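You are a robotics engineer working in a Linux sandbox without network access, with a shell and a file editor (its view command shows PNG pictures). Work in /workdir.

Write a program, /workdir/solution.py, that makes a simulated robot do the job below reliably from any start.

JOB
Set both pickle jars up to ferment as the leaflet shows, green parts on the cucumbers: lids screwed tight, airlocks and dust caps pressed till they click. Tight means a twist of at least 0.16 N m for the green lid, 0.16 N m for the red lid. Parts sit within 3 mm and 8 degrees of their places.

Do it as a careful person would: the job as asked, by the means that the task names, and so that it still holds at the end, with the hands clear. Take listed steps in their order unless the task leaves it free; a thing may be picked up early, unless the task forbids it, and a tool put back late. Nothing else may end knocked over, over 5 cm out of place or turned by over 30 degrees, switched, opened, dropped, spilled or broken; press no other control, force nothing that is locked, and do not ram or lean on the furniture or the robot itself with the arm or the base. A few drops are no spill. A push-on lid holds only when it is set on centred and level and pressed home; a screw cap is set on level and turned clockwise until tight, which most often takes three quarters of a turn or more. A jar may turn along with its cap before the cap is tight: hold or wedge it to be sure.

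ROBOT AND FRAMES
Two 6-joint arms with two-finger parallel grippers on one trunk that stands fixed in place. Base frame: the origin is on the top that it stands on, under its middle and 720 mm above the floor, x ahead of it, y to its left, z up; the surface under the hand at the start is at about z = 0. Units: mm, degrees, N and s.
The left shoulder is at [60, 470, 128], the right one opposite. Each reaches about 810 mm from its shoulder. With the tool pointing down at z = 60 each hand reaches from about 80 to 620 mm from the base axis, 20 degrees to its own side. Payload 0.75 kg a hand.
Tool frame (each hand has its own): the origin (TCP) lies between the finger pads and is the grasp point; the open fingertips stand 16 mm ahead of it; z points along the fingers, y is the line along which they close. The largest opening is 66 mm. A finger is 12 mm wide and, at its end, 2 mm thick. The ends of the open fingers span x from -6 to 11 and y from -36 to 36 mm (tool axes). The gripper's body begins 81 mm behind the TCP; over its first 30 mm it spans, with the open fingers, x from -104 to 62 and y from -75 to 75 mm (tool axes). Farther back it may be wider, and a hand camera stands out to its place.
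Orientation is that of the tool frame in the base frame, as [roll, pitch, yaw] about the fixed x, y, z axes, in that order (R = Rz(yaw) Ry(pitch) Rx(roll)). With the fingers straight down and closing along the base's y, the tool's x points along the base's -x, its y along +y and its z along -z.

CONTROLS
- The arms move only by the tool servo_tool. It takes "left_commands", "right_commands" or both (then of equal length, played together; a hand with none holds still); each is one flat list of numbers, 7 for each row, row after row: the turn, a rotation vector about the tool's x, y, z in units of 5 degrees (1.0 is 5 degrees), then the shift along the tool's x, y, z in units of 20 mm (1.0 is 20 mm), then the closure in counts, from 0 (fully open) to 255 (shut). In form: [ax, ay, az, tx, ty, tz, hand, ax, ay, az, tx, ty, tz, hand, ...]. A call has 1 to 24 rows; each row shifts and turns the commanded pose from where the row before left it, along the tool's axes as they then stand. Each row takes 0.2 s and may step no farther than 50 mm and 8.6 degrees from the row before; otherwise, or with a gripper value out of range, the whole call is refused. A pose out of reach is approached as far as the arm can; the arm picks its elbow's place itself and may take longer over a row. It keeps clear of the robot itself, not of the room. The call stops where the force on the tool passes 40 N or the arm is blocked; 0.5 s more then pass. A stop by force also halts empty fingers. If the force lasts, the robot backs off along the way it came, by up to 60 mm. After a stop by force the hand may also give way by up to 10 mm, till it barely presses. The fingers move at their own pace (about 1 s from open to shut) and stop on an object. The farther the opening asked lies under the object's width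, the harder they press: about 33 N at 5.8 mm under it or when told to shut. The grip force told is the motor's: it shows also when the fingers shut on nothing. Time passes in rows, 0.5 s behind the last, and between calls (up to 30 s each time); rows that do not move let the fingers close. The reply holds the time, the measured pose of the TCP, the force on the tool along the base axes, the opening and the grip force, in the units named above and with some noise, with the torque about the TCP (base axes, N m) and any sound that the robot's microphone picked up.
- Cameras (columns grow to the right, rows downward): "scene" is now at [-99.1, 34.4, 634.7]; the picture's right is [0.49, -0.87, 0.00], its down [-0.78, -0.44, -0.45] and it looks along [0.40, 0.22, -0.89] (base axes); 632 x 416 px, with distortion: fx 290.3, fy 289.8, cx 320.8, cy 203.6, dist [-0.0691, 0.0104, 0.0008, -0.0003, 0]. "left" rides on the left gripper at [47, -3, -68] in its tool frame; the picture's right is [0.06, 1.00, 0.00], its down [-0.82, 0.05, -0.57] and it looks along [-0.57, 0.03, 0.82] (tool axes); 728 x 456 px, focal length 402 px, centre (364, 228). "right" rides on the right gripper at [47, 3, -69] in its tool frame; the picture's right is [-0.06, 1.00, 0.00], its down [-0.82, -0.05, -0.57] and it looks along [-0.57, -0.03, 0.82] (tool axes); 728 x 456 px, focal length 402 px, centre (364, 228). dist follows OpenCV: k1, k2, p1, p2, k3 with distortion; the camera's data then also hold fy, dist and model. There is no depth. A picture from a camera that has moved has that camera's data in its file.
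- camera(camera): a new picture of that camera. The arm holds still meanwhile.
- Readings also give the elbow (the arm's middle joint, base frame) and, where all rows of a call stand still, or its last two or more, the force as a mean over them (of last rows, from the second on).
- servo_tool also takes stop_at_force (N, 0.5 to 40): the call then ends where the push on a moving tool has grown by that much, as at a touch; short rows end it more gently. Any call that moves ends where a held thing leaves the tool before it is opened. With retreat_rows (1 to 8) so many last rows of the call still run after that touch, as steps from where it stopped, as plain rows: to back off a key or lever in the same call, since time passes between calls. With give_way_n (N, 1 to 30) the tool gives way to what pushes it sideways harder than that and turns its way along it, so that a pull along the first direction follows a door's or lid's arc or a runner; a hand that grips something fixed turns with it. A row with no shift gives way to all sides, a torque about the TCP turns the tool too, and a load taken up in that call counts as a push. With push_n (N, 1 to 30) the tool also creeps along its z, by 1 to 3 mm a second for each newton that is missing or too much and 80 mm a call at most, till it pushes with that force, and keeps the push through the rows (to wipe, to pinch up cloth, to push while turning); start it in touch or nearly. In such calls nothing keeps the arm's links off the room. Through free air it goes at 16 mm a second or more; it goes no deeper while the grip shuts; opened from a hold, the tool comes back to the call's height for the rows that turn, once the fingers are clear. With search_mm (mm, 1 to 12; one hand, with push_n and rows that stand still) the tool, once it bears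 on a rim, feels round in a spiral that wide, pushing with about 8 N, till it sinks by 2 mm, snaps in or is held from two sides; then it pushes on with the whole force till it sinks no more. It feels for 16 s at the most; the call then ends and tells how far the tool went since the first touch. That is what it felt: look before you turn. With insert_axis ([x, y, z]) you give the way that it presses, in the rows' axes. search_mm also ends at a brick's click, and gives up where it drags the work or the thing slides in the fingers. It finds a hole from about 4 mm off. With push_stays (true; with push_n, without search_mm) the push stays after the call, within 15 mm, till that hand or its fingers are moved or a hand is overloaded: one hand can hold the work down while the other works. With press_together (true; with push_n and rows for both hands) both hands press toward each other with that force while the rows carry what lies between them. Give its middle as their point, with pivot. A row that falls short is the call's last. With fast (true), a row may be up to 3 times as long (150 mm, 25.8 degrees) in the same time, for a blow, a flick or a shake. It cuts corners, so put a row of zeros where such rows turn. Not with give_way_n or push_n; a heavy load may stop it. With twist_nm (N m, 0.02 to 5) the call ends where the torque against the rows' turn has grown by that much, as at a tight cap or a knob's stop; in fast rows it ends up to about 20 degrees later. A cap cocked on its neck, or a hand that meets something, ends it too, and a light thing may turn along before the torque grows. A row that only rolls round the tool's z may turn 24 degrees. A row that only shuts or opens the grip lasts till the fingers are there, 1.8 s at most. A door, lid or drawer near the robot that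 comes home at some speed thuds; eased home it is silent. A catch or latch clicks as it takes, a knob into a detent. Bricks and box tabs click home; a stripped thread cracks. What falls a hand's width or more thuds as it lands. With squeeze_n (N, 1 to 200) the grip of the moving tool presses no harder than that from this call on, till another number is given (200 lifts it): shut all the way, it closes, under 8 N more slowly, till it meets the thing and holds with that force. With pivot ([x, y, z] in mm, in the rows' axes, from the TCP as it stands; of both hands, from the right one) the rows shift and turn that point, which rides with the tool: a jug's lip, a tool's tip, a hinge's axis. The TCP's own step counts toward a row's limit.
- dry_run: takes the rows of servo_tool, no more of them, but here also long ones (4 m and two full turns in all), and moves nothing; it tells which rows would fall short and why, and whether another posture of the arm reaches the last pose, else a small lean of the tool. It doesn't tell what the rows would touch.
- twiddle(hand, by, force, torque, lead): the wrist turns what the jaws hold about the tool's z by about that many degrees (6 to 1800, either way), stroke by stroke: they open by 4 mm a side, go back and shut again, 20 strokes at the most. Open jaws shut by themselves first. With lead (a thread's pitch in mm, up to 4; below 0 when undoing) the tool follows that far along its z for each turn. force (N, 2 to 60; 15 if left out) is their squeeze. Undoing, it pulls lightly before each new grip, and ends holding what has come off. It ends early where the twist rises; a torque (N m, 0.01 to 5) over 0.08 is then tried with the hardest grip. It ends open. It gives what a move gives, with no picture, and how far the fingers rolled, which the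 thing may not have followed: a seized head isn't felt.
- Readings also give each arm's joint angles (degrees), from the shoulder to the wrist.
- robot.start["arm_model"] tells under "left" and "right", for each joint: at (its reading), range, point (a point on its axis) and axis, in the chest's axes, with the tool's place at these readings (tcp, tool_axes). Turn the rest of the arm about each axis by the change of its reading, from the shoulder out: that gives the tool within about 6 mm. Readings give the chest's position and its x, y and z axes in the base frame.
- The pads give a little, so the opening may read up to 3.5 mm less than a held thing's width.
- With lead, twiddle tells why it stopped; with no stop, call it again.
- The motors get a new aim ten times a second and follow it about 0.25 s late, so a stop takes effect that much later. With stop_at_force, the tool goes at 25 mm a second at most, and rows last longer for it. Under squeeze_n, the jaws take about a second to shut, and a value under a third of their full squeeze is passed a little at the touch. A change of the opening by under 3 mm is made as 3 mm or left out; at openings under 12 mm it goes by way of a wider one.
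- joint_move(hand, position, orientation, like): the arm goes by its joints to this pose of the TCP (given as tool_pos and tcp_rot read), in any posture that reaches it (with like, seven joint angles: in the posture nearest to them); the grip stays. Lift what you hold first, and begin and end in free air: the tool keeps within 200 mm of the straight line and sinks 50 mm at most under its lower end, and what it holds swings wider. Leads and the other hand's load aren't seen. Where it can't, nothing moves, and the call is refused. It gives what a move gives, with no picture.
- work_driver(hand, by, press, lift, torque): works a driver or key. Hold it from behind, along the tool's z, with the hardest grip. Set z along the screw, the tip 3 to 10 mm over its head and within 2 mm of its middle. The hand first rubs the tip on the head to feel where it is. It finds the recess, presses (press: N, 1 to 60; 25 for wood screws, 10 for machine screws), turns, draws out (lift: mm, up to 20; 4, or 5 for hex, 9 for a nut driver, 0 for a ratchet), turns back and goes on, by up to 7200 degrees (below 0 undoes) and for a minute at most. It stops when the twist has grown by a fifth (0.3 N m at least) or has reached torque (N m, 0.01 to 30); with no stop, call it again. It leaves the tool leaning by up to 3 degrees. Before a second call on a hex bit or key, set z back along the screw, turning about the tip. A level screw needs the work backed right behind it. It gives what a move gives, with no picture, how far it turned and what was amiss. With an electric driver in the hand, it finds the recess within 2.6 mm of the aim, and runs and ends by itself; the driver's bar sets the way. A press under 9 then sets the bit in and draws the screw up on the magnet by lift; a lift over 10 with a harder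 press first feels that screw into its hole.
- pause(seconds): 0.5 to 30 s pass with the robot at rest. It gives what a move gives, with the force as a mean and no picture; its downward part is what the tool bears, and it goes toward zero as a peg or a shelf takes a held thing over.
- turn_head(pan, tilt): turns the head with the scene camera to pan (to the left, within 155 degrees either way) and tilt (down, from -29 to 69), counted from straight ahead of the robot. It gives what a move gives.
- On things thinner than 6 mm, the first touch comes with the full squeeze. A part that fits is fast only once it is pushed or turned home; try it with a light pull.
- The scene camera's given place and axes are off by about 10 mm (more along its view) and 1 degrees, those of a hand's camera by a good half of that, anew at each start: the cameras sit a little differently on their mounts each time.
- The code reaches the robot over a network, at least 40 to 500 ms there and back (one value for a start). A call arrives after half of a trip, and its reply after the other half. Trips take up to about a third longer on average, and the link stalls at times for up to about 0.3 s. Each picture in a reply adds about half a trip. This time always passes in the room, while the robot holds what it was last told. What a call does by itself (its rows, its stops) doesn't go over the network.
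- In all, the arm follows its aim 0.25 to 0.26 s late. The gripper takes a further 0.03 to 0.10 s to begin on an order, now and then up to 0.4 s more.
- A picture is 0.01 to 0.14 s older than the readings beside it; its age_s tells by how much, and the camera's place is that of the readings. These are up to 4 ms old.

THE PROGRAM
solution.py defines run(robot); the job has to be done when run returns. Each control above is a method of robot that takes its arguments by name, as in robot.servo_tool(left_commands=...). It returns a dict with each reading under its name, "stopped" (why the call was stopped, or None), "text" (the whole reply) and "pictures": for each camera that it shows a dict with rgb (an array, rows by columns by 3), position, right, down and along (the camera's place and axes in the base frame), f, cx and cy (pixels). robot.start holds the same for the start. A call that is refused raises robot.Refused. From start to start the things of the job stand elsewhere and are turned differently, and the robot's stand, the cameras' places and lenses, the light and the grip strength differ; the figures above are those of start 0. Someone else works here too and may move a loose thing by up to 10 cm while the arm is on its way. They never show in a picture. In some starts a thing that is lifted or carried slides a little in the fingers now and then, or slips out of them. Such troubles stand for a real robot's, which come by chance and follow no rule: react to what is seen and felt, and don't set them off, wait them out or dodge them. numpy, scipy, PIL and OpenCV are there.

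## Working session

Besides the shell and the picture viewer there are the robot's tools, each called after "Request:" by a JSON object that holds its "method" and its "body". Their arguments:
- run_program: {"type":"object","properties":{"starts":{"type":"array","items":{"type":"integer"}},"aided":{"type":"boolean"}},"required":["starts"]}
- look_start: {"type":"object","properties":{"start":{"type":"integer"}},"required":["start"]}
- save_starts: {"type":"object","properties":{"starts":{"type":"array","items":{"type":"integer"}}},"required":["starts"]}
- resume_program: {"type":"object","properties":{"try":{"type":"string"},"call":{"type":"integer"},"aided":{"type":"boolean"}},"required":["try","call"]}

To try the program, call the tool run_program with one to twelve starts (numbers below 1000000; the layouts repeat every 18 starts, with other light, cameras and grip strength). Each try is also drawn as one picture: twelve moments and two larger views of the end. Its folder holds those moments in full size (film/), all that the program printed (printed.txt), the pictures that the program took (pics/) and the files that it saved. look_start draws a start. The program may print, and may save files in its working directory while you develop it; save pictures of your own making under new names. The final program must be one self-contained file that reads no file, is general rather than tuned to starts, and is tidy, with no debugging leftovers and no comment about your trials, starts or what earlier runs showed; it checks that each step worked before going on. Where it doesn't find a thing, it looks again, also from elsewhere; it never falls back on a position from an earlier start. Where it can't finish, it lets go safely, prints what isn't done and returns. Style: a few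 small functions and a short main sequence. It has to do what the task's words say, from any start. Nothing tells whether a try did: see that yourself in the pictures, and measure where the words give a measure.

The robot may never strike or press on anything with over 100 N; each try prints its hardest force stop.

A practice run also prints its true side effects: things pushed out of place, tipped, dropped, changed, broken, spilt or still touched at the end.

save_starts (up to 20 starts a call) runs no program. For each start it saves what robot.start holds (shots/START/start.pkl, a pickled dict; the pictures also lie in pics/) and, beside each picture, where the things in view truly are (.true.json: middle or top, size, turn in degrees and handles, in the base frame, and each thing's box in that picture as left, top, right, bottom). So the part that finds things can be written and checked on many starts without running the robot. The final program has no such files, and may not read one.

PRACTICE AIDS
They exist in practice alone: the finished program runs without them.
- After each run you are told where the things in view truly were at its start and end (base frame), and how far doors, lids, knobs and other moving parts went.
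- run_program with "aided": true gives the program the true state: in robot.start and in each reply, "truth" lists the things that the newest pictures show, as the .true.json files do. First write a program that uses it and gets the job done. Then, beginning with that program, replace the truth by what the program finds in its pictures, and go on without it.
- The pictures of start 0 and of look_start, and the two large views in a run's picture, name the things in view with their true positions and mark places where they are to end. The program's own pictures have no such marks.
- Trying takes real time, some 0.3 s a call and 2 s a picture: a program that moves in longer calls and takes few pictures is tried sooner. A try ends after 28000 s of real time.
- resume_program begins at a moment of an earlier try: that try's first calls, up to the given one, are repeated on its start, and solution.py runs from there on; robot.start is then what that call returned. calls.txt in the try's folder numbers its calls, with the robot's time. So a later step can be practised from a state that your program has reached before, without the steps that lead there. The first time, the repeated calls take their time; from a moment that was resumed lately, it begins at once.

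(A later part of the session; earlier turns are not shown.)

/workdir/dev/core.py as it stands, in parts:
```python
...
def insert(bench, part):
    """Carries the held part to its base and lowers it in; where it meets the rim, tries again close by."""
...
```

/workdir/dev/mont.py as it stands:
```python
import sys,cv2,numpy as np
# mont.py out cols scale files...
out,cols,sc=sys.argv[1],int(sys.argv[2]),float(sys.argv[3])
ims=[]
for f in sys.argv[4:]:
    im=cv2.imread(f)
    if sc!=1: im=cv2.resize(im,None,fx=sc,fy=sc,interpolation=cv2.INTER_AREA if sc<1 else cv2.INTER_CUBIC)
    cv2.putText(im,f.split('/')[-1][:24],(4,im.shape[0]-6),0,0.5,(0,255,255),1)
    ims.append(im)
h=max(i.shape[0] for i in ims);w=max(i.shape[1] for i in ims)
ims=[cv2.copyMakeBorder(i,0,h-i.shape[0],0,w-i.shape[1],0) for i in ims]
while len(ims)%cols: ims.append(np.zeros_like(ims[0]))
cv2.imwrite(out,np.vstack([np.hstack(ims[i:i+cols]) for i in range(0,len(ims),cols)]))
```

Request:
{"method": "run_program", "body": {"starts": [100,101,102,103,104,105], "aided": true}}

```text
start 100: the program ran to its end; ended at 980 s after 825 calls; force stops 0; side effects: none; picture: runs/023_start100/film.png
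truly, at the start (base frame, mm): cucumber jar middle [320.0, 365.0, 65.0], turned -90.0 degrees; pickle weight middle [225.0, 255.0, 24.0], turned -90.0 degrees; airlock float middle [220.0, 503.0, 29.0], turned -90.0 degrees; onion jar middle [320.0, 5.0, 65.0], turned -90.0 degrees; pickle weight middle [225.0, 115.0, 24.0], turned -90.0 degrees; airlock float middle [220.0, -133.0, 29.0], turned -90.0 degrees; green lid middle [226.0, 345.0, 24.0], turned -90.0 degrees; green airlock middle [295.0, 460.0, 51.0], turned -90.0 degrees; green dust cap middle [220.0, 433.0, 18.0], turned -90.0 degrees; red lid middle [226.0, 25.0, 24.0], turned -90.0 degrees; red airlock middle [295.0, -90.0, 51.0], turned -90.0 degrees; red dust cap middle [220.0, -63.0, 18.0], turned -90.0 degrees; teal gym shorts middle [409.0, -324.0, 34.0], its own corners (two of the hem, then the upper outer ends) [[363.0, -314.0, 1.0], [372.0, -443.0, 1.0], [476.0, -442.0, 5.0], [502.0, -294.0, 2.0]], the middle of its top edge [429.0, -400.0, 1.0], 18% lying open; jar stand middle [330.0, 185.0, 27.0], turned -90.0 degrees; pickling board middle [300.0, 185.0, 11.0], turned -90.0 degrees; pickling leaflet middle [608.0, 414.0, 133.0], turned -89.0 degrees
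truly, at the end (base frame, mm): cucumber jar middle [333.0, 240.0, 75.0], turned -93.0 degrees; airlock float middle [334.0, 240.0, 182.0], turned -138.0 degrees; onion jar middle [332.0, 130.0, 75.0], turned -93.0 degrees; airlock float middle [330.0, 132.0, 182.0], turned -66.0 degrees; green lid middle [333.0, 240.0, 126.0], turned 127.0 degrees; green airlock middle [333.0, 240.0, 166.0], turned -130.0 degrees; green dust cap middle [333.0, 240.0, 203.0], turned -110.0 degrees; red lid middle [332.0, 130.0, 126.0], turned -177.0 degrees; red airlock middle [332.0, 130.0, 166.0], turned -79.0 degrees; red dust cap middle [332.0, 130.0, 203.0], turned -69.0 degrees; teal gym shorts middle [409.0, -324.0, 34.0], its own corners (two of the hem, then the upper outer ends) [[363.0, -314.0, 1.0], [372.0, -443.0, 1.0], [476.0, -442.0, 5.0], [502.0, -294.0, 2.0]], the middle of its top edge [429.0, -400.0, 1.0], 18% lying open; jar stand middle [332.0, 185.0, 27.0], turned -91.0 degrees; pickling board middle [300.0, 185.0, 11.0], turned -90.0 degrees

start 101: the program ran to its end; ended at 1238 s after 820 calls; force stops 0; side effects: none; picture: runs/023_start101/film.png
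truly, at the start (base frame, mm): cucumber jar middle [320.0, 365.0, 65.0], turned -90.0 degrees; pickle weight middle [225.0, 255.0, 24.0], turned -90.0 degrees; airlock float middle [220.0, 503.0, 29.0], turned -90.0 degrees; onion jar middle [320.0, 5.0, 65.0], turned -90.0 degrees; pickle weight middle [225.0, 115.0, 24.0], turned -90.0 degrees; airlock float middle [220.0, -133.0, 29.0], turned -90.0 degrees; green lid middle [226.0, 345.0, 24.0], turned -90.0 degrees; green airlock middle [295.0, 460.0, 51.0], turned -90.0 degrees; green dust cap middle [220.0, 433.0, 18.0], turned -90.0 degrees; red lid middle [226.0, 25.0, 24.0], turned -90.0 degrees; red airlock middle [295.0, -90.0, 51.0], turned -90.0 degrees; red dust cap middle [220.0, -63.0, 18.0], turned -90.0 degrees; teal gym shorts middle [409.0, -324.0, 34.0], its own corners (two of the hem, then the upper outer ends) [[363.0, -314.0, 1.0], [372.0, -443.0, 1.0], [476.0, -442.0, 5.0], [502.0, -294.0, 2.0]], the middle of its top edge [429.0, -400.0, 1.0], 18% lying open; pickling leaflet middle [594.0, 427.0, 133.0], turned -82.0 degrees; jar stand middle [330.0, 185.0, 27.0], turned -90.0 degrees; pickling board middle [300.0, 185.0, 11.0], turned -90.0 degrees
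truly, at the end (base frame, mm): cucumber jar middle [332.0, 239.0, 75.0], turned -94.0 degrees; airlock float middle [332.0, 240.0, 182.0], turned -137.0 degrees; onion jar middle [331.0, 129.0, 75.0], turned -93.0 degrees; airlock float middle [330.0, 131.0, 182.0], turned -68.0 degrees; green lid middle [332.0, 239.0, 126.0], turned 126.0 degrees; green airlock middle [332.0, 239.0, 166.0], turned -120.0 degrees; green dust cap middle [332.0, 239.0, 203.0], turned -120.0 degrees; red lid middle [331.0, 129.0, 126.0], turned -162.0 degrees; red airlock middle [331.0, 129.0, 166.0], turned -79.0 degrees; red dust cap middle [331.0, 129.0, 203.0], turned -71.0 degrees; teal gym shorts middle [409.0, -324.0, 34.0], its own corners (two of the hem, then the upper outer ends) [[363.0, -314.0, 1.0], [372.0, -443.0, 1.0], [476.0, -442.0, 5.0], [502.0, -294.0, 2.0]], the middle of its top edge [429.0, -400.0, 1.0], 18% lying open; jar stand middle [331.0, 184.0, 27.0], turned -91.0 degrees; pickling board middle [300.0, 185.0, 11.0], turned -90.0 degrees

start 102: the program ran to its end; ended at 1243 s after 826 calls; force stops 0; side effects: none; picture: runs/023_start102/film.png
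truly, at the start (base frame, mm): cucumber jar middle [320.0, 365.0, 65.0], turned -90.0 degrees; pickle weight middle [225.0, 255.0, 24.0], turned -90.0 degrees; airlock float middle [220.0, 503.0, 29.0], turned -90.0 degrees; onion jar middle [320.0, 5.0, 65.0], turned -90.0 degrees; pickle weight middle [225.0, 115.0, 24.0], turned -90.0 degrees; airlock float middle [220.0, -133.0, 29.0], turned -90.0 degrees; green lid middle [226.0, 345.0, 24.0], turned -90.0 degrees; green airlock middle [295.0, 460.0, 51.0], turned -90.0 degrees; green dust cap middle [220.0, 433.0, 18.0], turned -90.0 degrees; red lid middle [226.0, 25.0, 24.0], turned -90.0 degrees; red airlock middle [295.0, -90.0, 51.0], turned -90.0 degrees; red dust cap middle [220.0, -63.0, 18.0], turned -90.0 degrees; teal gym shorts middle [409.0, -324.0, 34.0], its own corners (two of the hem, then the upper outer ends) [[363.0, -314.0, 1.0], [372.0, -443.0, 1.0], [476.0, -442.0, 5.0], [502.0, -294.0, 2.0]], the middle of its top edge [429.0, -400.0, 1.0], 18% lying open; jar stand middle [330.0, 185.0, 27.0], turned -90.0 degrees; pickling board middle [300.0, 185.0, 11.0], turned -90.0 degrees; pickling leaflet middle [578.0, 414.0, 133.0], turned -97.0 degrees
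truly, at the end (base frame, mm): cucumber jar middle [333.0, 241.0, 75.0], turned -93.0 degrees; airlock float middle [331.0, 243.0, 182.0], turned -137.0 degrees; onion jar middle [333.0, 131.0, 75.0], turned -92.0 degrees; airlock float middle [331.0, 133.0, 182.0], turned -58.0 degrees; green lid middle [333.0, 241.0, 126.0], turned 119.0 degrees; green airlock middle [333.0, 241.0, 166.0], turned -128.0 degrees; green dust cap middle [333.0, 241.0, 203.0], turned -109.0 degrees; red lid middle [333.0, 131.0, 126.0], turned -151.0 degrees; red airlock middle [333.0, 131.0, 166.0], turned -80.0 degrees; red dust cap middle [333.0, 131.0, 203.0], turned -61.0 degrees; teal gym shorts middle [409.0, -324.0, 34.0], its own corners (two of the hem, then the upper outer ends) [[363.0, -314.0, 1.0], [372.0, -443.0, 1.0], [476.0, -442.0, 5.0], [502.0, -294.0, 2.0]], the middle of its top edge [429.0, -400.0, 1.0], 18% lying open; jar stand middle [333.0, 185.0, 27.0], turned -90.0 degrees; pickling board middle [300.0, 185.0, 11.0], turned -90.0 degrees

start 103: the program ran to its end; ended at 1236 s after 987 calls; force stops 0; side effects: none; picture: runs/023_start103/film.png
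truly, at the start (base frame, mm): cucumber jar middle [320.0, 365.0, 65.0], turned -90.0 degrees; pickle weight middle [225.0, 255.0, 24.0], turned -90.0 degrees; airlock float middle [220.0, 503.0, 29.0], turned -90.0 degrees; onion jar middle [320.0, 5.0, 65.0], turned -90.0 degrees; pickle weight middle [225.0, 115.0, 24.0], turned -90.0 degrees; airlock float middle [220.0, -133.0, 29.0], turned -90.0 degrees; green lid middle [226.0, 345.0, 24.0], turned -90.0 degrees; green airlock middle [295.0, 460.0, 51.0], turned -90.0 degrees; green dust cap middle [220.0, 433.0, 18.0], turned -90.0 degrees; red lid middle [226.0, 25.0, 24.0], turned -90.0 degrees; red airlock middle [295.0, -90.0, 51.0], turned -90.0 degrees; red dust cap middle [220.0, -63.0, 18.0], turned -90.0 degrees; teal gym shorts middle [409.0, -324.0, 34.0], its own corners (two of the hem, then the upper outer ends) [[363.0, -314.0, 1.0], [372.0, -443.0, 1.0], [476.0, -442.0, 5.0], [502.0, -294.0, 2.0]], the middle of its top edge [429.0, -400.0, 1.0], 18% lying open; jar stand middle [330.0, 185.0, 27.0], turned -90.0 degrees; pickling leaflet middle [561.0, 464.0, 133.0], turned -85.0 degrees; pickling board middle [300.0, 185.0, 11.0], turned -90.0 degrees
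truly, at the end (base frame, mm): cucumber jar middle [332.0, 240.0, 75.0], turned -93.0 degrees; airlock float middle [331.0, 242.0, 182.0], turned -140.0 degrees; onion jar middle [330.0, 130.0, 75.0], turned -93.0 degrees; airlock float middle [329.0, 131.0, 182.0], turned -68.0 degrees; green lid middle [332.0, 240.0, 126.0], turned 128.0 degrees; green airlock middle [332.0, 240.0, 166.0], turned -130.0 degrees; green dust cap middle [332.0, 240.0, 203.0], turned -119.0 degrees; red lid middle [330.0, 130.0, 126.0], turned -163.0 degrees; red airlock middle [330.0, 130.0, 166.0], turned -69.0 degrees; red dust cap middle [330.0, 130.0, 203.0], turned -61.0 degrees; teal gym shorts middle [409.0, -324.0, 34.0], its own corners (two of the hem, then the upper outer ends) [[363.0, -314.0, 1.0], [372.0, -443.0, 1.0], [476.0, -442.0, 5.0], [502.0, -294.0, 2.0]], the middle of its top edge [429.0, -400.0, 1.0], 18% lying open; jar stand middle [331.0, 185.0, 27.0], turned -91.0 degrees; pickling board middle [300.0, 185.0, 11.0], turned -90.0 degrees

start 104: the program ran to its end; ended at 1145 s after 883 calls; force stops 0; side effects: none; picture: runs/023_start104/film.png
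truly, at the start (base frame, mm): cucumber jar middle [320.0, 365.0, 65.0], turned -90.0 degrees; pickle weight middle [225.0, 255.0, 24.0], turned -90.0 degrees; airlock float middle [220.0, 503.0, 29.0], turned -90.0 degrees; onion jar middle [320.0, 5.0, 65.0], turned -90.0 degrees; pickle weight middle [225.0, 115.0, 24.0], turned -90.0 degrees; airlock float middle [220.0, -133.0, 29.0], turned -90.0 degrees; green lid middle [226.0, 345.0, 24.0], turned -90.0 degrees; green airlock middle [295.0, 460.0, 51.0], turned -90.0 degrees; green dust cap middle [220.0, 433.0, 18.0], turned -90.0 degrees; red lid middle [226.0, 25.0, 24.0], turned -90.0 degrees; red airlock middle [295.0, -90.0, 51.0], turned -90.0 degrees; red dust cap middle [220.0, -63.0, 18.0], turned -90.0 degrees; teal gym shorts middle [409.0, -324.0, 34.0], its own corners (two of the hem, then the upper outer ends) [[363.0, -314.0, 1.0], [372.0, -443.0, 1.0], [476.0, -442.0, 5.0], [502.0, -294.0, 2.0]], the middle of its top edge [429.0, -400.0, 1.0], 18% lying open; pickling leaflet middle [581.0, 518.0, 133.0], turned -89.0 degrees; jar stand middle [330.0, 185.0, 27.0], turned -90.0 degrees; pickling board middle [300.0, 185.0, 11.0], turned -90.0 degrees
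truly, at the end (base frame, mm): cucumber jar middle [334.0, 240.0, 75.0], turned -93.0 degrees; airlock float middle [335.0, 238.0, 182.0], turned -134.0 degrees; onion jar middle [333.0, 130.0, 75.0], turned -93.0 degrees; airlock float middle [331.0, 131.0, 182.0], turned -67.0 degrees; green lid middle [334.0, 240.0, 126.0], turned 119.0 degrees; green airlock middle [334.0, 240.0, 166.0], turned -127.0 degrees; green dust cap middle [334.0, 240.0, 203.0], turned -108.0 degrees; red lid middle [333.0, 130.0, 126.0], turned -171.0 degrees; red airlock middle [333.0, 130.0, 166.0], turned -78.0 degrees; red dust cap middle [333.0, 130.0, 203.0], turned -67.0 degrees; teal gym shorts middle [409.0, -324.0, 34.0], its own corners (two of the hem, then the upper outer ends) [[363.0, -314.0, 1.0], [372.0, -443.0, 1.0], [476.0, -442.0, 5.0], [502.0, -294.0, 2.0]], the middle of its top edge [429.0, -400.0, 1.0], 18% lying open; jar stand middle [333.0, 185.0, 27.0], turned -91.0 degrees; pickling board middle [300.0, 185.0, 11.0], turned -90.0 degrees

start 105: the program ran to its end; ended at 1254 s after 931 calls; force stops 0; side effects: none; picture: runs/023_start105/film.png
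truly, at the start (base frame, mm): cucumber jar middle [320.0, 365.0, 65.0], turned -90.0 degrees; pickle weight middle [225.0, 255.0, 24.0], turned -90.0 degrees; airlock float middle [220.0, 503.0, 29.0], turned -90.0 degrees; onion jar middle [320.0, 5.0, 65.0], turned -90.0 degrees; pickle weight middle [225.0, 115.0, 24.0], turned -90.0 degrees; airlock float middle [220.0, -133.0, 29.0], turned -90.0 degrees; green lid middle [226.0, 345.0, 24.0], turned -90.0 degrees; green airlock middle [295.0, 460.0, 51.0], turned -90.0 degrees; green dust cap middle [220.0, 433.0, 18.0], turned -90.0 degrees; red lid middle [226.0, 25.0, 24.0], turned -90.0 degrees; red airlock middle [295.0, -90.0, 51.0], turned -90.0 degrees; red dust cap middle [220.0, -63.0, 18.0], turned -90.0 degrees; teal gym shorts middle [409.0, -324.0, 34.0], its own corners (two of the hem, then the upper outer ends) [[363.0, -314.0, 1.0], [372.0, -443.0, 1.0], [476.0, -442.0, 5.0], [502.0, -294.0, 2.0]], the middle of its top edge [429.0, -400.0, 1.0], 18% lying open; pickling leaflet middle [574.0, 416.0, 133.0], turned -98.0 degrees; jar stand middle [330.0, 185.0, 27.0], turned -90.0 degrees; pickling board middle [300.0, 185.0, 11.0], turned -90.0 degrees
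truly, at the end (base frame, mm): cucumber jar middle [332.0, 241.0, 75.0], turned -93.0 degrees; onion jar middle [331.0, 131.0, 75.0], turned -93.0 degrees; airlock float middle [330.0, 132.0, 182.0], turned -59.0 degrees; green lid middle [332.0, 241.0, 126.0], turned 118.0 degrees; green airlock middle [332.0, 241.0, 166.0], turned -129.0 degrees; green dust cap middle [332.0, 241.0, 203.0], turned -110.0 degrees; red lid middle [331.0, 131.0, 126.0], turned -162.0 degrees; red airlock middle [331.0, 131.0, 166.0], turned -80.0 degrees; red dust cap middle [331.0, 131.0, 203.0], turned -68.0 degrees; teal gym shorts middle [409.0, -324.0, 34.0], its own corners (two of the hem, then the upper outer ends) [[363.0, -314.0, 1.0], [372.0, -443.0, 1.0], [476.0, -442.0, 5.0], [502.0, -294.0, 2.0]], the middle of its top edge [429.0, -400.0, 1.0], 18% lying open; jar stand middle [332.0, 186.0, 27.0], turned -90.0 degrees; pickling board middle [300.0, 185.0, 11.0], turned -90.0 degrees
```

```bash
cd /workdir/runs; for d in 023*; do echo "## $d $(stat -c %y $d/ov001* | cut -c12-19) $(stat -c %y $d/dbg.txt | cut -c12-19)"; cat $d/printed.txt; grep -E "MISHAP|STOP" $d/dbg.txt | cut -c1-200; echo hops $(grep -c HOP $d/dbg.txt); done
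```

```text
## 023_start100 13:08:35 13:31:29
hops 1
## 023_start101 13:08:32 13:35:24
hops 1
## 023_start102 13:08:27 13:36:13
hops 0
## 023_start103 13:08:35 13:36:15
MISHAP green cap 0 the green cap does not go in 1015.0
hops 13
## 023_start104 13:08:32 13:34:54
MISHAP red jar 0 the red jar is not where it should be 120.6
hops 3
## 023_start105 13:08:30 13:37:00
      STOP stopped in row 6 (left hand): the held thing left the tool; the commanded pose is now the measured one force: 0.0
MISHAP green jar 0 stopped in row 6 (left hand): the held thing left the tool; the commanded pose is now the measured one 86.9
hops 7
```

```bash
cd /workdir/runs
grep -B8 -A28 MISHAP 023_start105/dbg.txt | grep -v -E "^   measure|settle|^     h" | cut -c1-700; echo; grep -B4 -A28 MISHAP 023_start104/dbg.txt | grep -v -E "^   measure|settle|^     h" | cut -c1-700;  python3 ../dev/mont.py /tmp/m.png 3 0.75 023_start105/ov00[2-4]* 023_start104/ov00[6-8]*
```

```text
      STOP stopped in row 6 (left hand): the held thing left the tool; the commanded pose is now the measured one force: 0.0
right_joint angles: [0.3, -4.0, 0.0, 99.5, -0.3, 85.2, 0.1]
right_elbow: [99.0, -470.0, 431.1]
left joints allow a turn about the tool's z of: [210.0, -140.0]
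chest position: [0.0, -0.1, 127.9]
chest axes: [[1.0, 0.0, 0.0], [0.0, 1.0, 0.0], [0.0, 0.0, 1.0]]
head pan, tilt: [17.8, 47.2]
stopped in row 6 (left hand): the held thing left the tool; the commanded pose is now the measured one
MISHAP green jar 0 stopped in row 6 (left hand): the held thing left the tool; the commanded pose is now the measured one 86.9
    SCENE [('cucumber jar', [325, 350, 65], 0), ('pickle weight', [225, 255, 24], 0), ('airlock float', [220, 503, 29], 0), ('onion jar', [320, 5, 65], 0), ('pickle weight', [225, 115, 24], 0), ('airlock float', [220, -133, 29], 0), ('green lid', [226, 345, 24], 0), ('green airlock', [295, 460, 51], 0), ('green dust cap', [220, 433, 18], 0), ('red lid', [226, 25, 24], 0), ('red airlock', [295, -90, 51], 0), ('red dust cap', [220, -63, 18], 0), ('jar stand', [330, 185, 27], 0), ('pickling board', [300, 185, 11], 0), ('pickling leaflet', [574, 416, 133], 0)]
FOUND green jar [323.4 357.3  11.7] -6.0 0.44 0.57
FOUND red jar [323.7  13.6  12. ] 1.0 0.53 0.9
FOUND green cap [214.3 439.5  11.6] 0.0 0.77 0.95
FOUND red cap [224.3 -56.1  11.8] -0.0 0.76 0.94
FOUND green lid [223.9 352.6  11.7] -0.0 0.73 0.9
FOUND red lid [227.8  32.5  11.8] 0.0 0.61 0.9
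FOUND green weight [225.6 122.5  11.7] -0.0 0.62 0.83
FOUND red weight [224.  262.8  11.7] 0.0 0.61 0.84
FOUND green airlock [289.6 467.5  11.5] -0.0 0.51 0.94
FOUND red airlock [299.7 -82.9  11.7] 0.0 0.5 0.78
FOUND green float [213.3 509.7  11.6] -0.0 0.74 0.97
FOUND red float [ 225.5 -126.6   11.8] 0.0 0.71 0.88
   AT stand [328.57 193.39  11.94] 0.98

   AT stand [346.9  198.56  12.57] 0.98
PICK red jar tool [  0.  -0. -88.] room 52.0
   AT red jar [344.21  13.03  12.  ] 0.18
MISHAP red jar 0 the red jar is not where it should be 120.6
    SCENE [('cucumber jar', [329, 241, 75], 0), ('pickle weight', [225, 255, 24], 0), ('airlock float', [220, 503, 29], 0), ('onion jar', [362, 47, 65], 0), ('pickle weight', [225, 115, 24], 0), ('airlock float', [220, -133, 29], 0), ('green lid', [226, 345, 24], 0), ('green airlock', [295, 460, 51], 0), ('green dust cap', [220, 433, 18], 0), ('red lid', [226, 25, 24], 0), ('red airlock', [295, -90, 51], 0), ('red dust cap', [220, -63, 18], 0), ('jar stand', [330, 185, 27], 0), ('pickling board', [300, 185, 11], 0)]
FOUND red jar [383.7  63.9  11.9] -7.0 0.35 0.91
FOUND green cap [230.5 441.4  12.1] 0.0 0.71 1.0
FOUND red cap [245.2 -51.7  12. ] 0.0 0.72 0.99
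FOUND green lid [238.7 356.9  12.1] -0.0 0.64 0.99
FOUND red lid [248.4  36.1  12. ] -0.0 0.6 1.0
FOUND green weight [240.8 266.8  12.1] 0.0 0.45 0.8
FOUND red weight [245.6 126.7  12.1] -0.0 0.43 0.73
FOUND green airlock [304.7 471.4  12. ] -0.0 0.54 0.93
FOUND red airlock [322.2 -77.2  11.9] 0.0 0.4 0.86
FOUND green float [ 247.7 -122.3   12.1] 0.0 0.49 0.92
FOUND red float [227.7 511.3  12. ] 0.0 0.34 0.81
   AT stand [346.99 198.58  12.42] 0.95
PICK red jar tool [ -0.   0. -97.] room 38.0
```

View /tmp/m.png

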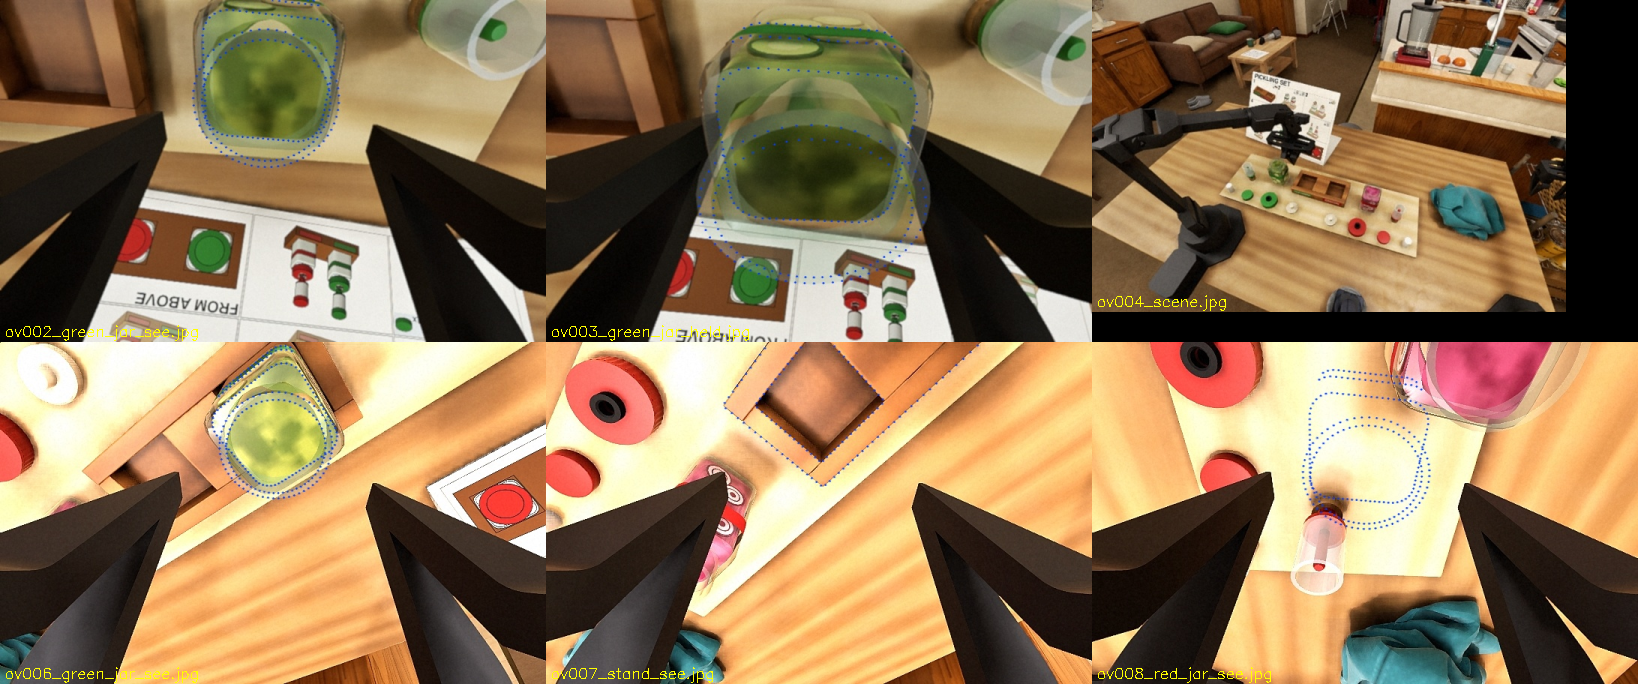

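```bash
cd /workdir/runs; grep -B14 "  STOP" 023_start105/dbg.txt | cut -c1-150; for d in 023*; do echo "## $d"; grep -E "^calib" $d/dbg.txt | tail -1 | cut -c1-45; grep mount $d/dbg.txt;  awk '/=== STEP/{s=$3" "$4} /HOP/{h[s]=h[s]" "sprintf("%.1f",$3)} END{for(k in h) print "  hop",k,h[k]}' $d/dbg.txt; grep -E "SEAT .* float" $d/dbg.txt | cut -c1-40; grep levelled $d/dbg.txt;  grep -E "^   AT" $d/dbg.txt | sed 's/\[/ /;s/\]/ /' | awk '$2!="stand"{k=$2" "$3; z[k]=z[k]" "sprintf("%.1f",$6)} END{for(k in z) print "    ",k,z[k]}' | sort -k2 | head -0; done
```

```text
   measure red float [-2.05 -0.58 -0.14  0.    0.    0.01] [0.   0.   0.   0.   0.   0.   0.   0.21 0.99 0.89]
FOUND red float [213.4 509.6  11.6] 0.0 0.71 0.99
=== STEP green jar time 57.1
   measure stand [-0.86 -0.06  0.32 -0.   -0.   -0.05] [0.95]
   AT stand [328.78 193.36  12.04] 0.95
PICK green jar tool [-0. -0.  1.] room 34.0
   measure green jar [-2.15 -1.21 -0.37 -0.    0.   -1.65] [0.72]
   AT green jar [315.87 372.47  11.28] 0.72
   settle 1 [-0.94 -0.2  -1.44  0.01 -0.03 -0.21]
   settle 4 [ 0.62 -0.46  0.47 -0.12 -0.4   0.1 ]
  gripped 57.6 27.0 [-0.6 -0.1 -0.6  0.   0.4  0.1]
   measure green jar [-0.39 -0.43 -0.02 -0.22  0.45  0.66] [0.54]
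   measure green jar [-2.93 -0.23  0.15 -0.12  3.17  0.49] [0.52]
   in hand [ 5.34 -0.18 83.6 ] [ -2.8   0.2 -57.2] 57.6
      STOP stopped in row 6 (left hand): the held thing left the tool; the commanded pose is now the measured one force: 0.0
## 023_start100
calib [ -0.5    0.7   -1.39   0.27   1.96   0
mount [-1.97 -2.51  4.82 -0.28  0.78 -0.28] [np.float64(1.0)]
  hop red lid  6.8
  SEAT green float [ 1.7 -0.5 -1.5  0.  
  SEAT red float [-0.5  0.8 -2.3 -0.  -0
     levelled [ 0.3  0.2 -0.3 -0.  -0.   0.1] -1.86
     levelled [ 0.3 -0.2  0.5 -0.1  0.   0.3] -2.37
## 023_start101
calib [ -0.16   0.07  -0.76   2.03   0.18   0
mount [  1.51   8.91 -12.53   0.23   0.34  -0.79] [np.float64(1.0)]
  hop red cap  5.2
  SEAT green float [-0.2  1.4 -1.2  0.  
  SEAT red float [ 0.2  0.2 -1.   0.  -0
     levelled [ 0.1 -0.4 -0.3 -0.  -0.   0.3] -2.15
     levelled [ 0.3  0.7  1.3 -0.1 -0.   0.1] -2.96
## 023_start102
calib [ 0.17  0.24 -4.41  0.89  0.34  0.24 -0
mount [-6.28 -4.02  3.45  0.17  0.69  0.09] [np.float64(0.9929078014184397)]
  SEAT green float [-2.6  2.6 -0.  -0.  
  SEAT red float [-1.   1.6 -1.3  0.   0
     levelled [ 0.4 -0.  -0.7 -0.1  0.1 -0.1] -1.66
     levelled [ 0.2 -0.3 -0.  -0.2  0.2 -0. ] -2.33
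## 023_start103
calib [ -0.1    0.34  -0.68  -1.07   0.08   0
mount [ 3.05  0.93 -4.31 -0.46 -0.21  0.33] [np.float64(0.9930555555555556)]
  hop green lid  7.1
  hop green cap  8.1 7.7 7.9 7.9 7.5 7.0 7.5 7.4 7.4 7.4 7.8 7.8
  SEAT green float [-1.   2.1 -1.   0.  
  SEAT red float [ 0.1  0.2 -0.7  0.   0
     levelled [ 0.8 -0.6 -0.4 -0.  -0.4  0.1] -2.29
     levelled [ 0.4 -0.8  0.5 -0.  -0.2 -0.3] -2.39
## 023_start104
calib [ 0.34 -0.27 -5.09 -2.72  2.63  0.57 -0
mount [ -1.72  -4.31 -11.16   0.11   0.26  -0.2 ] [np.float64(1.0)]
  hop red lid  8.1
  hop green lid  7.9 7.8
  SEAT green float [ 1.5 -1.5 -1.  -0.  
  SEAT red float [-1.3  0.1 -0.9  0.   0
     levelled [ 0.7 -0.9  0.5 -0.1  0.1  0. ] -0.87
     levelled [-0.2 -0.3  1.7 -0.3 -0.2  0.1] -2.51
## 023_start105
calib [-0.01  0.33 -2.93  1.1  -0.27  0.21 -0
mount [ 0.77 -0.23 -5.33 -0.18  0.58 -0.38] [np.float64(0.9930555555555556)]
  hop red lid  7.8 7.9 7.8 7.8 7.7 7.7 7.9
  SEAT green float [-0.9  1.9 -1.9 -0.  
  SEAT red float [-1.2  1.  -0.6  0.   0
     levelled [ 0.3 -1.1 -0.8 -0.3 -0.2 -0.1] -0.22
     levelled [ 0.8 -1.3  1.2  0.  -0.3 -0.2] -2.59
```

```bash
cd /workdir/runs; cat > ../dev/zs.py <<'E'
import sys,re,numpy as np,collections
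np.set_printoptions(precision=1,suppress=True,linewidth=200)
T=collections.defaultdict(list)
for d in sys.argv[1:]:
    step=''; n=collections.Counter()
    for l in open(d+'/dbg.txt'):
        if l.startswith('=== STEP'): step=' '.join(l.split()[2:4]); n.clear()
        m=re.match(r'   AT (.*?) \[(.*?)\] (\S+)',l)
        if m and float(m[3])>0.5:
            z=float(m[2].split()[2]); where='board' if z<16 else 'stack'
            n[m[1],where]+=1
            T[step,m[1],where,n[m[1],where]].append((z,float(m[3])))
for k,v in T.items():
    v=np.array(v)
    if len(v)>2: print(f'{k[0]:14s}{k[1]:14s}{k[2]} {k[3]}',v[:,0],'minmatch',v[:,1].min())
E
python3 ../dev/zs.py 023*
```

```text
green jar     stand         board 1 [12.4 12.5 11.9 12.  12.6 12. ] minmatch 0.93
green jar     green jar     board 1 [12.1 12.2 11.1 11.8 11.8 11.3] minmatch 0.7
green jar     green jar     stack 1 [22.6 22.6 21.9 22.  22.2 21.6] minmatch 0.8
red jar       stand         board 1 [12.6 12.7 12.1 12.1 12.6 12.1] minmatch 0.93
red jar       red jar       board 1 [13.1 12.1 12.9 12.3 12.4 12.7] minmatch 0.79
red jar       red jar       stack 1 [22.6 22.6 22.3 22.1 22.2 22.4] minmatch 0.74
green weight  green jar     stack 1 [22.6 22.7 22.  22.  22.4 21.7] minmatch 0.8
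green weight  green weight  board 1 [12.4 12.3 12.6 12.1 12.5 12.1] minmatch 0.69
green weight  green weight  stack 1 [103.2 103.9 102.7 103.  102.8 102.7] minmatch 0.73
red weight    red jar       stack 1 [22.6 22.5 22.1 22.  22.  22.4] minmatch 0.74
red weight    red weight    board 1 [12.4 12.1 12.4 12.2 12.4 12. ] minmatch 0.64
red weight    red weight    stack 1 [103.8 104.  103.1 102.8 102.5 103.4] minmatch 0.76
green lid     green jar     stack 1 [22.3 23.  21.9 22.  22.  21.5] minmatch 0.7
green lid     green lid     board 1 [11.2 11.8 11.3 11.7 11.6 10.9] minmatch 0.78
green lid     green lid     stack 1 [119.3 119.9 118.7 119.  119.2 118.7] minmatch 0.79
green lid     green lid     stack 2 [119.5 119.5 118.6 119.3 119.3 118.5] minmatch 0.83
green lid     green lid     stack 3 [116.1 116.  115.  115.7 115.6 115.2] minmatch 0.83
green lid     green lid     stack 4 [114.2 114.7 113.4 114.2 114.2 113.8] minmatch 0.79
red lid       red jar       stack 1 [22.9 22.4 22.2 22.  21.9 22. ] minmatch 0.72
red lid       red lid       board 1 [12.2 11.8 12.7 11.9 12.3 12.7] minmatch 0.84
red lid       red lid       stack 1 [120.  119.5 119.  119.1 119.3 119.3] minmatch 0.81
red lid       red lid       stack 2 [120.2 120.  119.2 119.3 119.6 119.6] minmatch 0.85
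red lid       red lid       stack 3 [116.7 116.4 115.8 115.8 116.1 116. ] minmatch 0.84
red lid       red lid       stack 4 [114.7 114.3 114.2 114.1 114.3 114.1] minmatch 0.8
green airlock green lid     stack 1 [114.4 114.6 113.8 114.  114.3 113.9] minmatch 0.82
green airlock green airlock board 1 [12.2 12.8 11.5 12.4 12.1 11.3] minmatch 0.88
green airlock green airlock stack 1 [128.6 128.6 127.9 128.  128.2 127.7] minmatch 0.9
green airlock green airlock stack 2 [128.4 128.5 127.6 128.1 127.8 127.8] minmatch 0.89
red airlock   red lid       stack 1 [114.4 114.4 113.9 114.2 114.2 113.9] minmatch 0.8
red airlock   red airlock   board 1 [13.1 12.4 13.2 12.5 12.8 12.2] minmatch 0.59
red airlock   red airlock   stack 1 [128.8 128.  128.1 127.5 128.5 128. ] minmatch 0.83
red airlock   red airlock   stack 2 [128.7 128.4 127.8 127.8 128.2 128.1] minmatch 0.85
green float   green airlock stack 1 [128.4 128.5 127.5 128.1 128.4 127.7] minmatch 0.9
green float   green float   board 1 [11.6 12.  11.6 11.9 12.  11.5] minmatch 0.88
green float   green float   stack 1 [164.8 165.2 165.5 165.1 165.4 163.8] minmatch 0.65
red float     red airlock   stack 1 [128.9 128.5 127.9 128.  128.4 128. ] minmatch 0.88
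red float     red float     board 1 [12.4 11.7 12.5 11.8 12.1 12. ] minmatch 0.76
red float     red float     stack 1 [164.6 165.5 164.6 165.3 165.5 165.4] minmatch 0.64
green cap     green airlock stack 1 [128.5 128.6 127.9 128.1 127.9 128.1] minmatch 0.82
green cap     green cap     board 1 [11.2 12.  11.1 11.8 12.  11.1] minmatch 0.95
green cap     green cap     stack 1 [198.9 199.8 198.4 198.9 198.7 198.6] minmatch 0.88
green cap     green cap     stack 2 [198.8 199.5 198.3 198.4 198.3 198.4] minmatch 0.84
green cap     green cap     stack 3 [197.9 198.  197.  197.8 197.6 197.6] minmatch 0.91
red cap       red airlock   stack 1 [128.8 128.2 127.9 128.2 128.5 128. ] minmatch 0.79
red cap       red cap       board 1 [12.8 12.  13.2 12.3 12.7 12.7] minmatch 0.62
red cap       red cap       stack 1 [199.1 199.5 198.7 198.7 199.1 198.6] minmatch 0.89
red cap       red cap       stack 2 [199.1 199.3 198.7 198.7 198.6 199. ] minmatch 0.85
red cap       red cap       stack 3 [198.  197.8 197.4 197.6 197.6 197.6] minmatch 0.88
```

```bash
cd /workdir/runs; for s in 100 102 104; do echo "## $s"; awk '/=== STEP green float/{p=1} /=== STEP red float/{p=0} p' 023_start$s/dbg.txt | grep -v -E "^     h|TRUTH|around|AT|STEP|PICK" | cut -c1-90; done; python3 - <<'E'
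import cv2,numpy as np,glob
rows=[]
for s in (100,102,104):
    fs=[sorted(glob.glob(f'023_start{s}/ov*green_float_held*'))[-1], sorted(glob.glob(f'023_start{s}/ov*green_float_see*'))[-1]]
    n=int(fs[0].split('/ov')[1][:3])+1; fs.insert(1,glob.glob(f'023_start{s}/ov{n:03d}*')[0])
    rows.append(np.vstack([cv2.resize(cv2.imread(f)[40:250,250:470],None,fx=2,fy=2,interpolation=cv2.INTER_CUBIC) for f in fs]))
cv2.imwrite('/tmp/m.png',np.hstack(rows))
E
```

```text
## 100
   measure green airlock [-0.06 -0.02 -0.06  0.    0.   -0.02] [0.91]
   measure green float [ 0.3  -1.41 -0.43 -0.   -0.    0.05] [0.91]
   settle 1 [-0.17 -0.17  0.73  0.07 -0.34 -0.22]
   settle 2 [ 0.24  0.45  0.19  0.01  0.06 -0.25]
  gripped 20.2 31.8 [-1.1 -0.7  0.1 -0.1  0.1  0.3]
   measure green float [ 0.09  0.09 -0.    0.   -0.    0.02] [0.74]
   in hand [ 2.07  0.5  44.92] [  0.1  -0.  -57.3] 20.2
   measure green float [ 0.04 -0.06  0.    0.   -0.   -0.01] [0.68]
   in hand [ 2.01  0.47 44.92] [  0.1  -0.  -57.3] 20.2
   measure green airlock [-0.27  0.03  0.    0.    0.    0.07] [0.88]
   settle 1 [-0.08  0.3   0.71  0.1  -0.15 -0.13]
   measure green float [ 0.09  0.04  0.    0.   -0.   -0.01] [0.58]
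   measure green float [ 0.5  -0.13 -2.    2.02  1.22 -0.05] [0.91]
   in hand [ 1.52  0.66 46.92] [ -2.   -1.  -57.3] 20.2
   measure green airlock [-0.28  0.05 -0.    0.    0.   -0.01] [0.87]
   settle 3 [ 0.08 -0.42  0.77  0.04 -0.11 -0.05]
   measure green float [ 1.67 -0.45 -1.55  0.   -0.    0.03] [0.96]
## 102
   measure green airlock [ 0.15  0.24 -0.05  0.    0.   -0.02] [0.91]
   measure green float [ 0.93 -1.44 -0.12 -0.    0.    0.02] [0.93]
   settle 1 [ 0.1  -0.16  0.44 -0.01 -0.43 -0.06]
   settle 0 [ 0.04 -0.05  0.65  0.04 -0.12  0.16]
  gripped 20.3 33.0 [-0.4 -0.  -1.9 -0.   0.4 -0.2]
   measure green float [ 0.07 -0.22  0.    0.   -0.   -0.01] [0.84]
   in hand [ 2.89 -0.33 42.92] [  0.4   0.1 -57.3] 20.3
   measure green float [ 0.03  0.14 -0.    0.   -0.   -0.08] [0.86]
   in hand [ 2.94 -0.2  42.92] [  0.4   0.1 -57.3] 20.3
   measure green airlock [-0.11 -0.19  0.    0.    0.    0.07] [0.87]
   settle 1 [ 0.17  0.09 -1.17  0.01  0.    0.15]
   measure green float [ 1.06 -0.67 -0.    0.    0.   -0.  ] [0.35]
   measure green float [ 0.6  -0.25 -2.5   1.2   2.64  0.03] [0.84]
   in hand [ 2.28 -0.07 45.41] [ -2.4   0.6 -57.2] 20.3
   measure green airlock [ 0.02 -0.21  0.    0.    0.    0.04] [0.93]
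   settle 4 [ 0.16  0.37  0.43  0.03 -0.09 -0.03]
   measure green float [-2.61  2.55 -0.03 -0.   -0.    0.03] [0.65]
## 104
   measure green airlock [ 0.5  -0.06  0.59  0.    0.   -0.  ] [0.9]
   measure green float [ 0.87 -0.77 -0.08 -0.   -0.   -0.01] [0.88]
   settle 1 [ 0.03 -0.15 -0.19  0.01 -0.16  0.09]
   settle 2 [-0.66 -0.19 -0.32 -0.09  0.04  0.03]
  gripped 20.3 32.3 [0.7 0.3 0.6 0.1 0.1 0.1]
   measure green float [ 0.34  0.17 -0.    0.   -0.    0.02] [0.93]
   in hand [ 3.88 -0.07 45.41] [  0.    0.1 -57.3] 20.3
   measure green float [ 0.08 -0.03  0.    0.    0.    0.04] [0.69]
   in hand [ 3.79 -0.05 45.41] [  0.    0.1 -57.3] 20.3
   measure green airlock [-0.12 -0.16 -0.    0.    0.   -0.04] [0.87]
   settle 2 [ 0.1  -0.21  0.45 -0.06 -0.22 -0.05]
   measure green float [ 0.   -0.01  0.    0.    0.    0.01] [0.59]
   measure green float [ 0.85 -0.51 -4.29  3.21  4.95  0.  ] [0.47]
   in hand [ 2.81 -0.02 49.7 ] [ -5.9   0.1 -57. ] 20.3
   measure green airlock [-0.07  0.16  0.   -0.    0.    0.05] [0.74]
   settle 8 [-0.85  0.09  0.82  0.09 -0.09 -0.13]
   measure green float [ 1.49 -1.51 -0.99 -0.    0.    0.06] [0.89]
```

View /tmp/m.png

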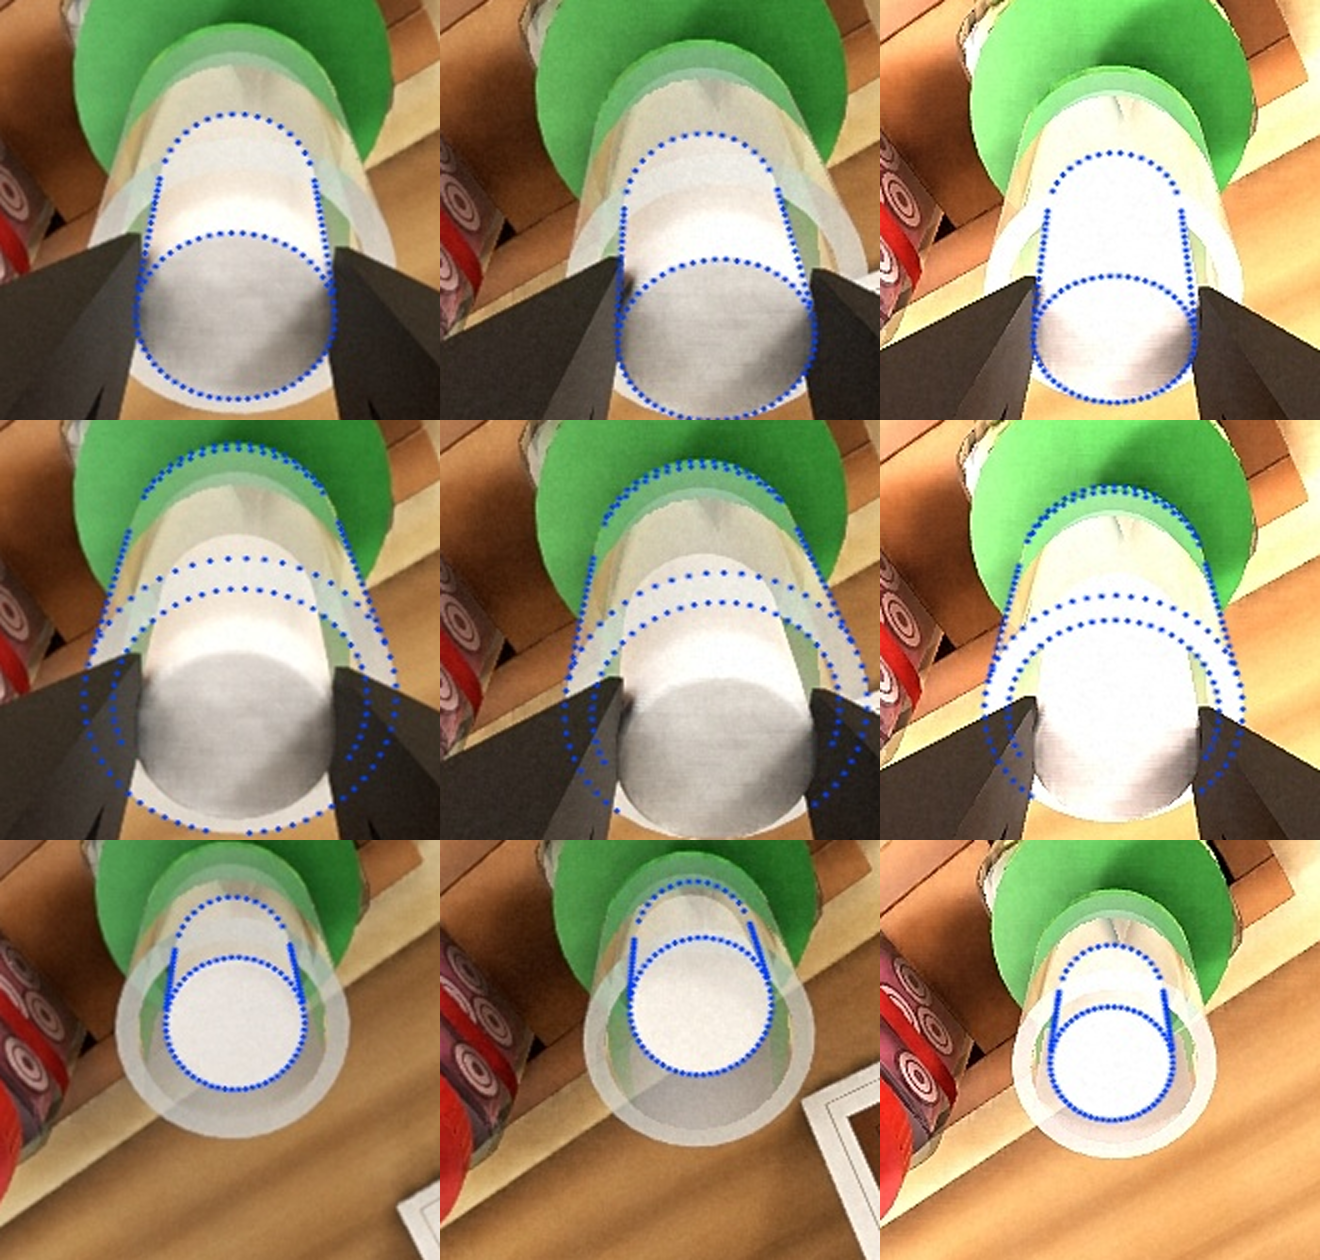

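```bash
cd /workdir/runs; ls 023_start100/pics | head -12 | tr '\n' ' '; cat 023_start100/pics/$(ls 023_start100/pics | grep json | sed -n 30p) | head -c 600; echo; ls 023_start100/pics/*left.png | wc -l; ls 023_start100/ov* | grep -v past | wc -l; grep -c camera 023_start100/calls.txt; ls 023_start100/pics/*true* 2>/dev/null | head -3
```

```text
000_left.json 000_left.png 000_right.json 000_right.png 000_scene.json 000_scene.png 005_left.json 005_left.png 006_left.json 006_left.png 010_left.json 010_left.png {"position": [297.5, 167.2, 250.6], "right": [0.7629, 0.6461, -0.0231], "down": [0.5352, -0.6112, 0.5832], "along": [0.3627, -0.4573, -0.8121], "f": 402.3, "cx": 364.0, "cy": 228.0, "age_s": 0.037}
87
75
86
```

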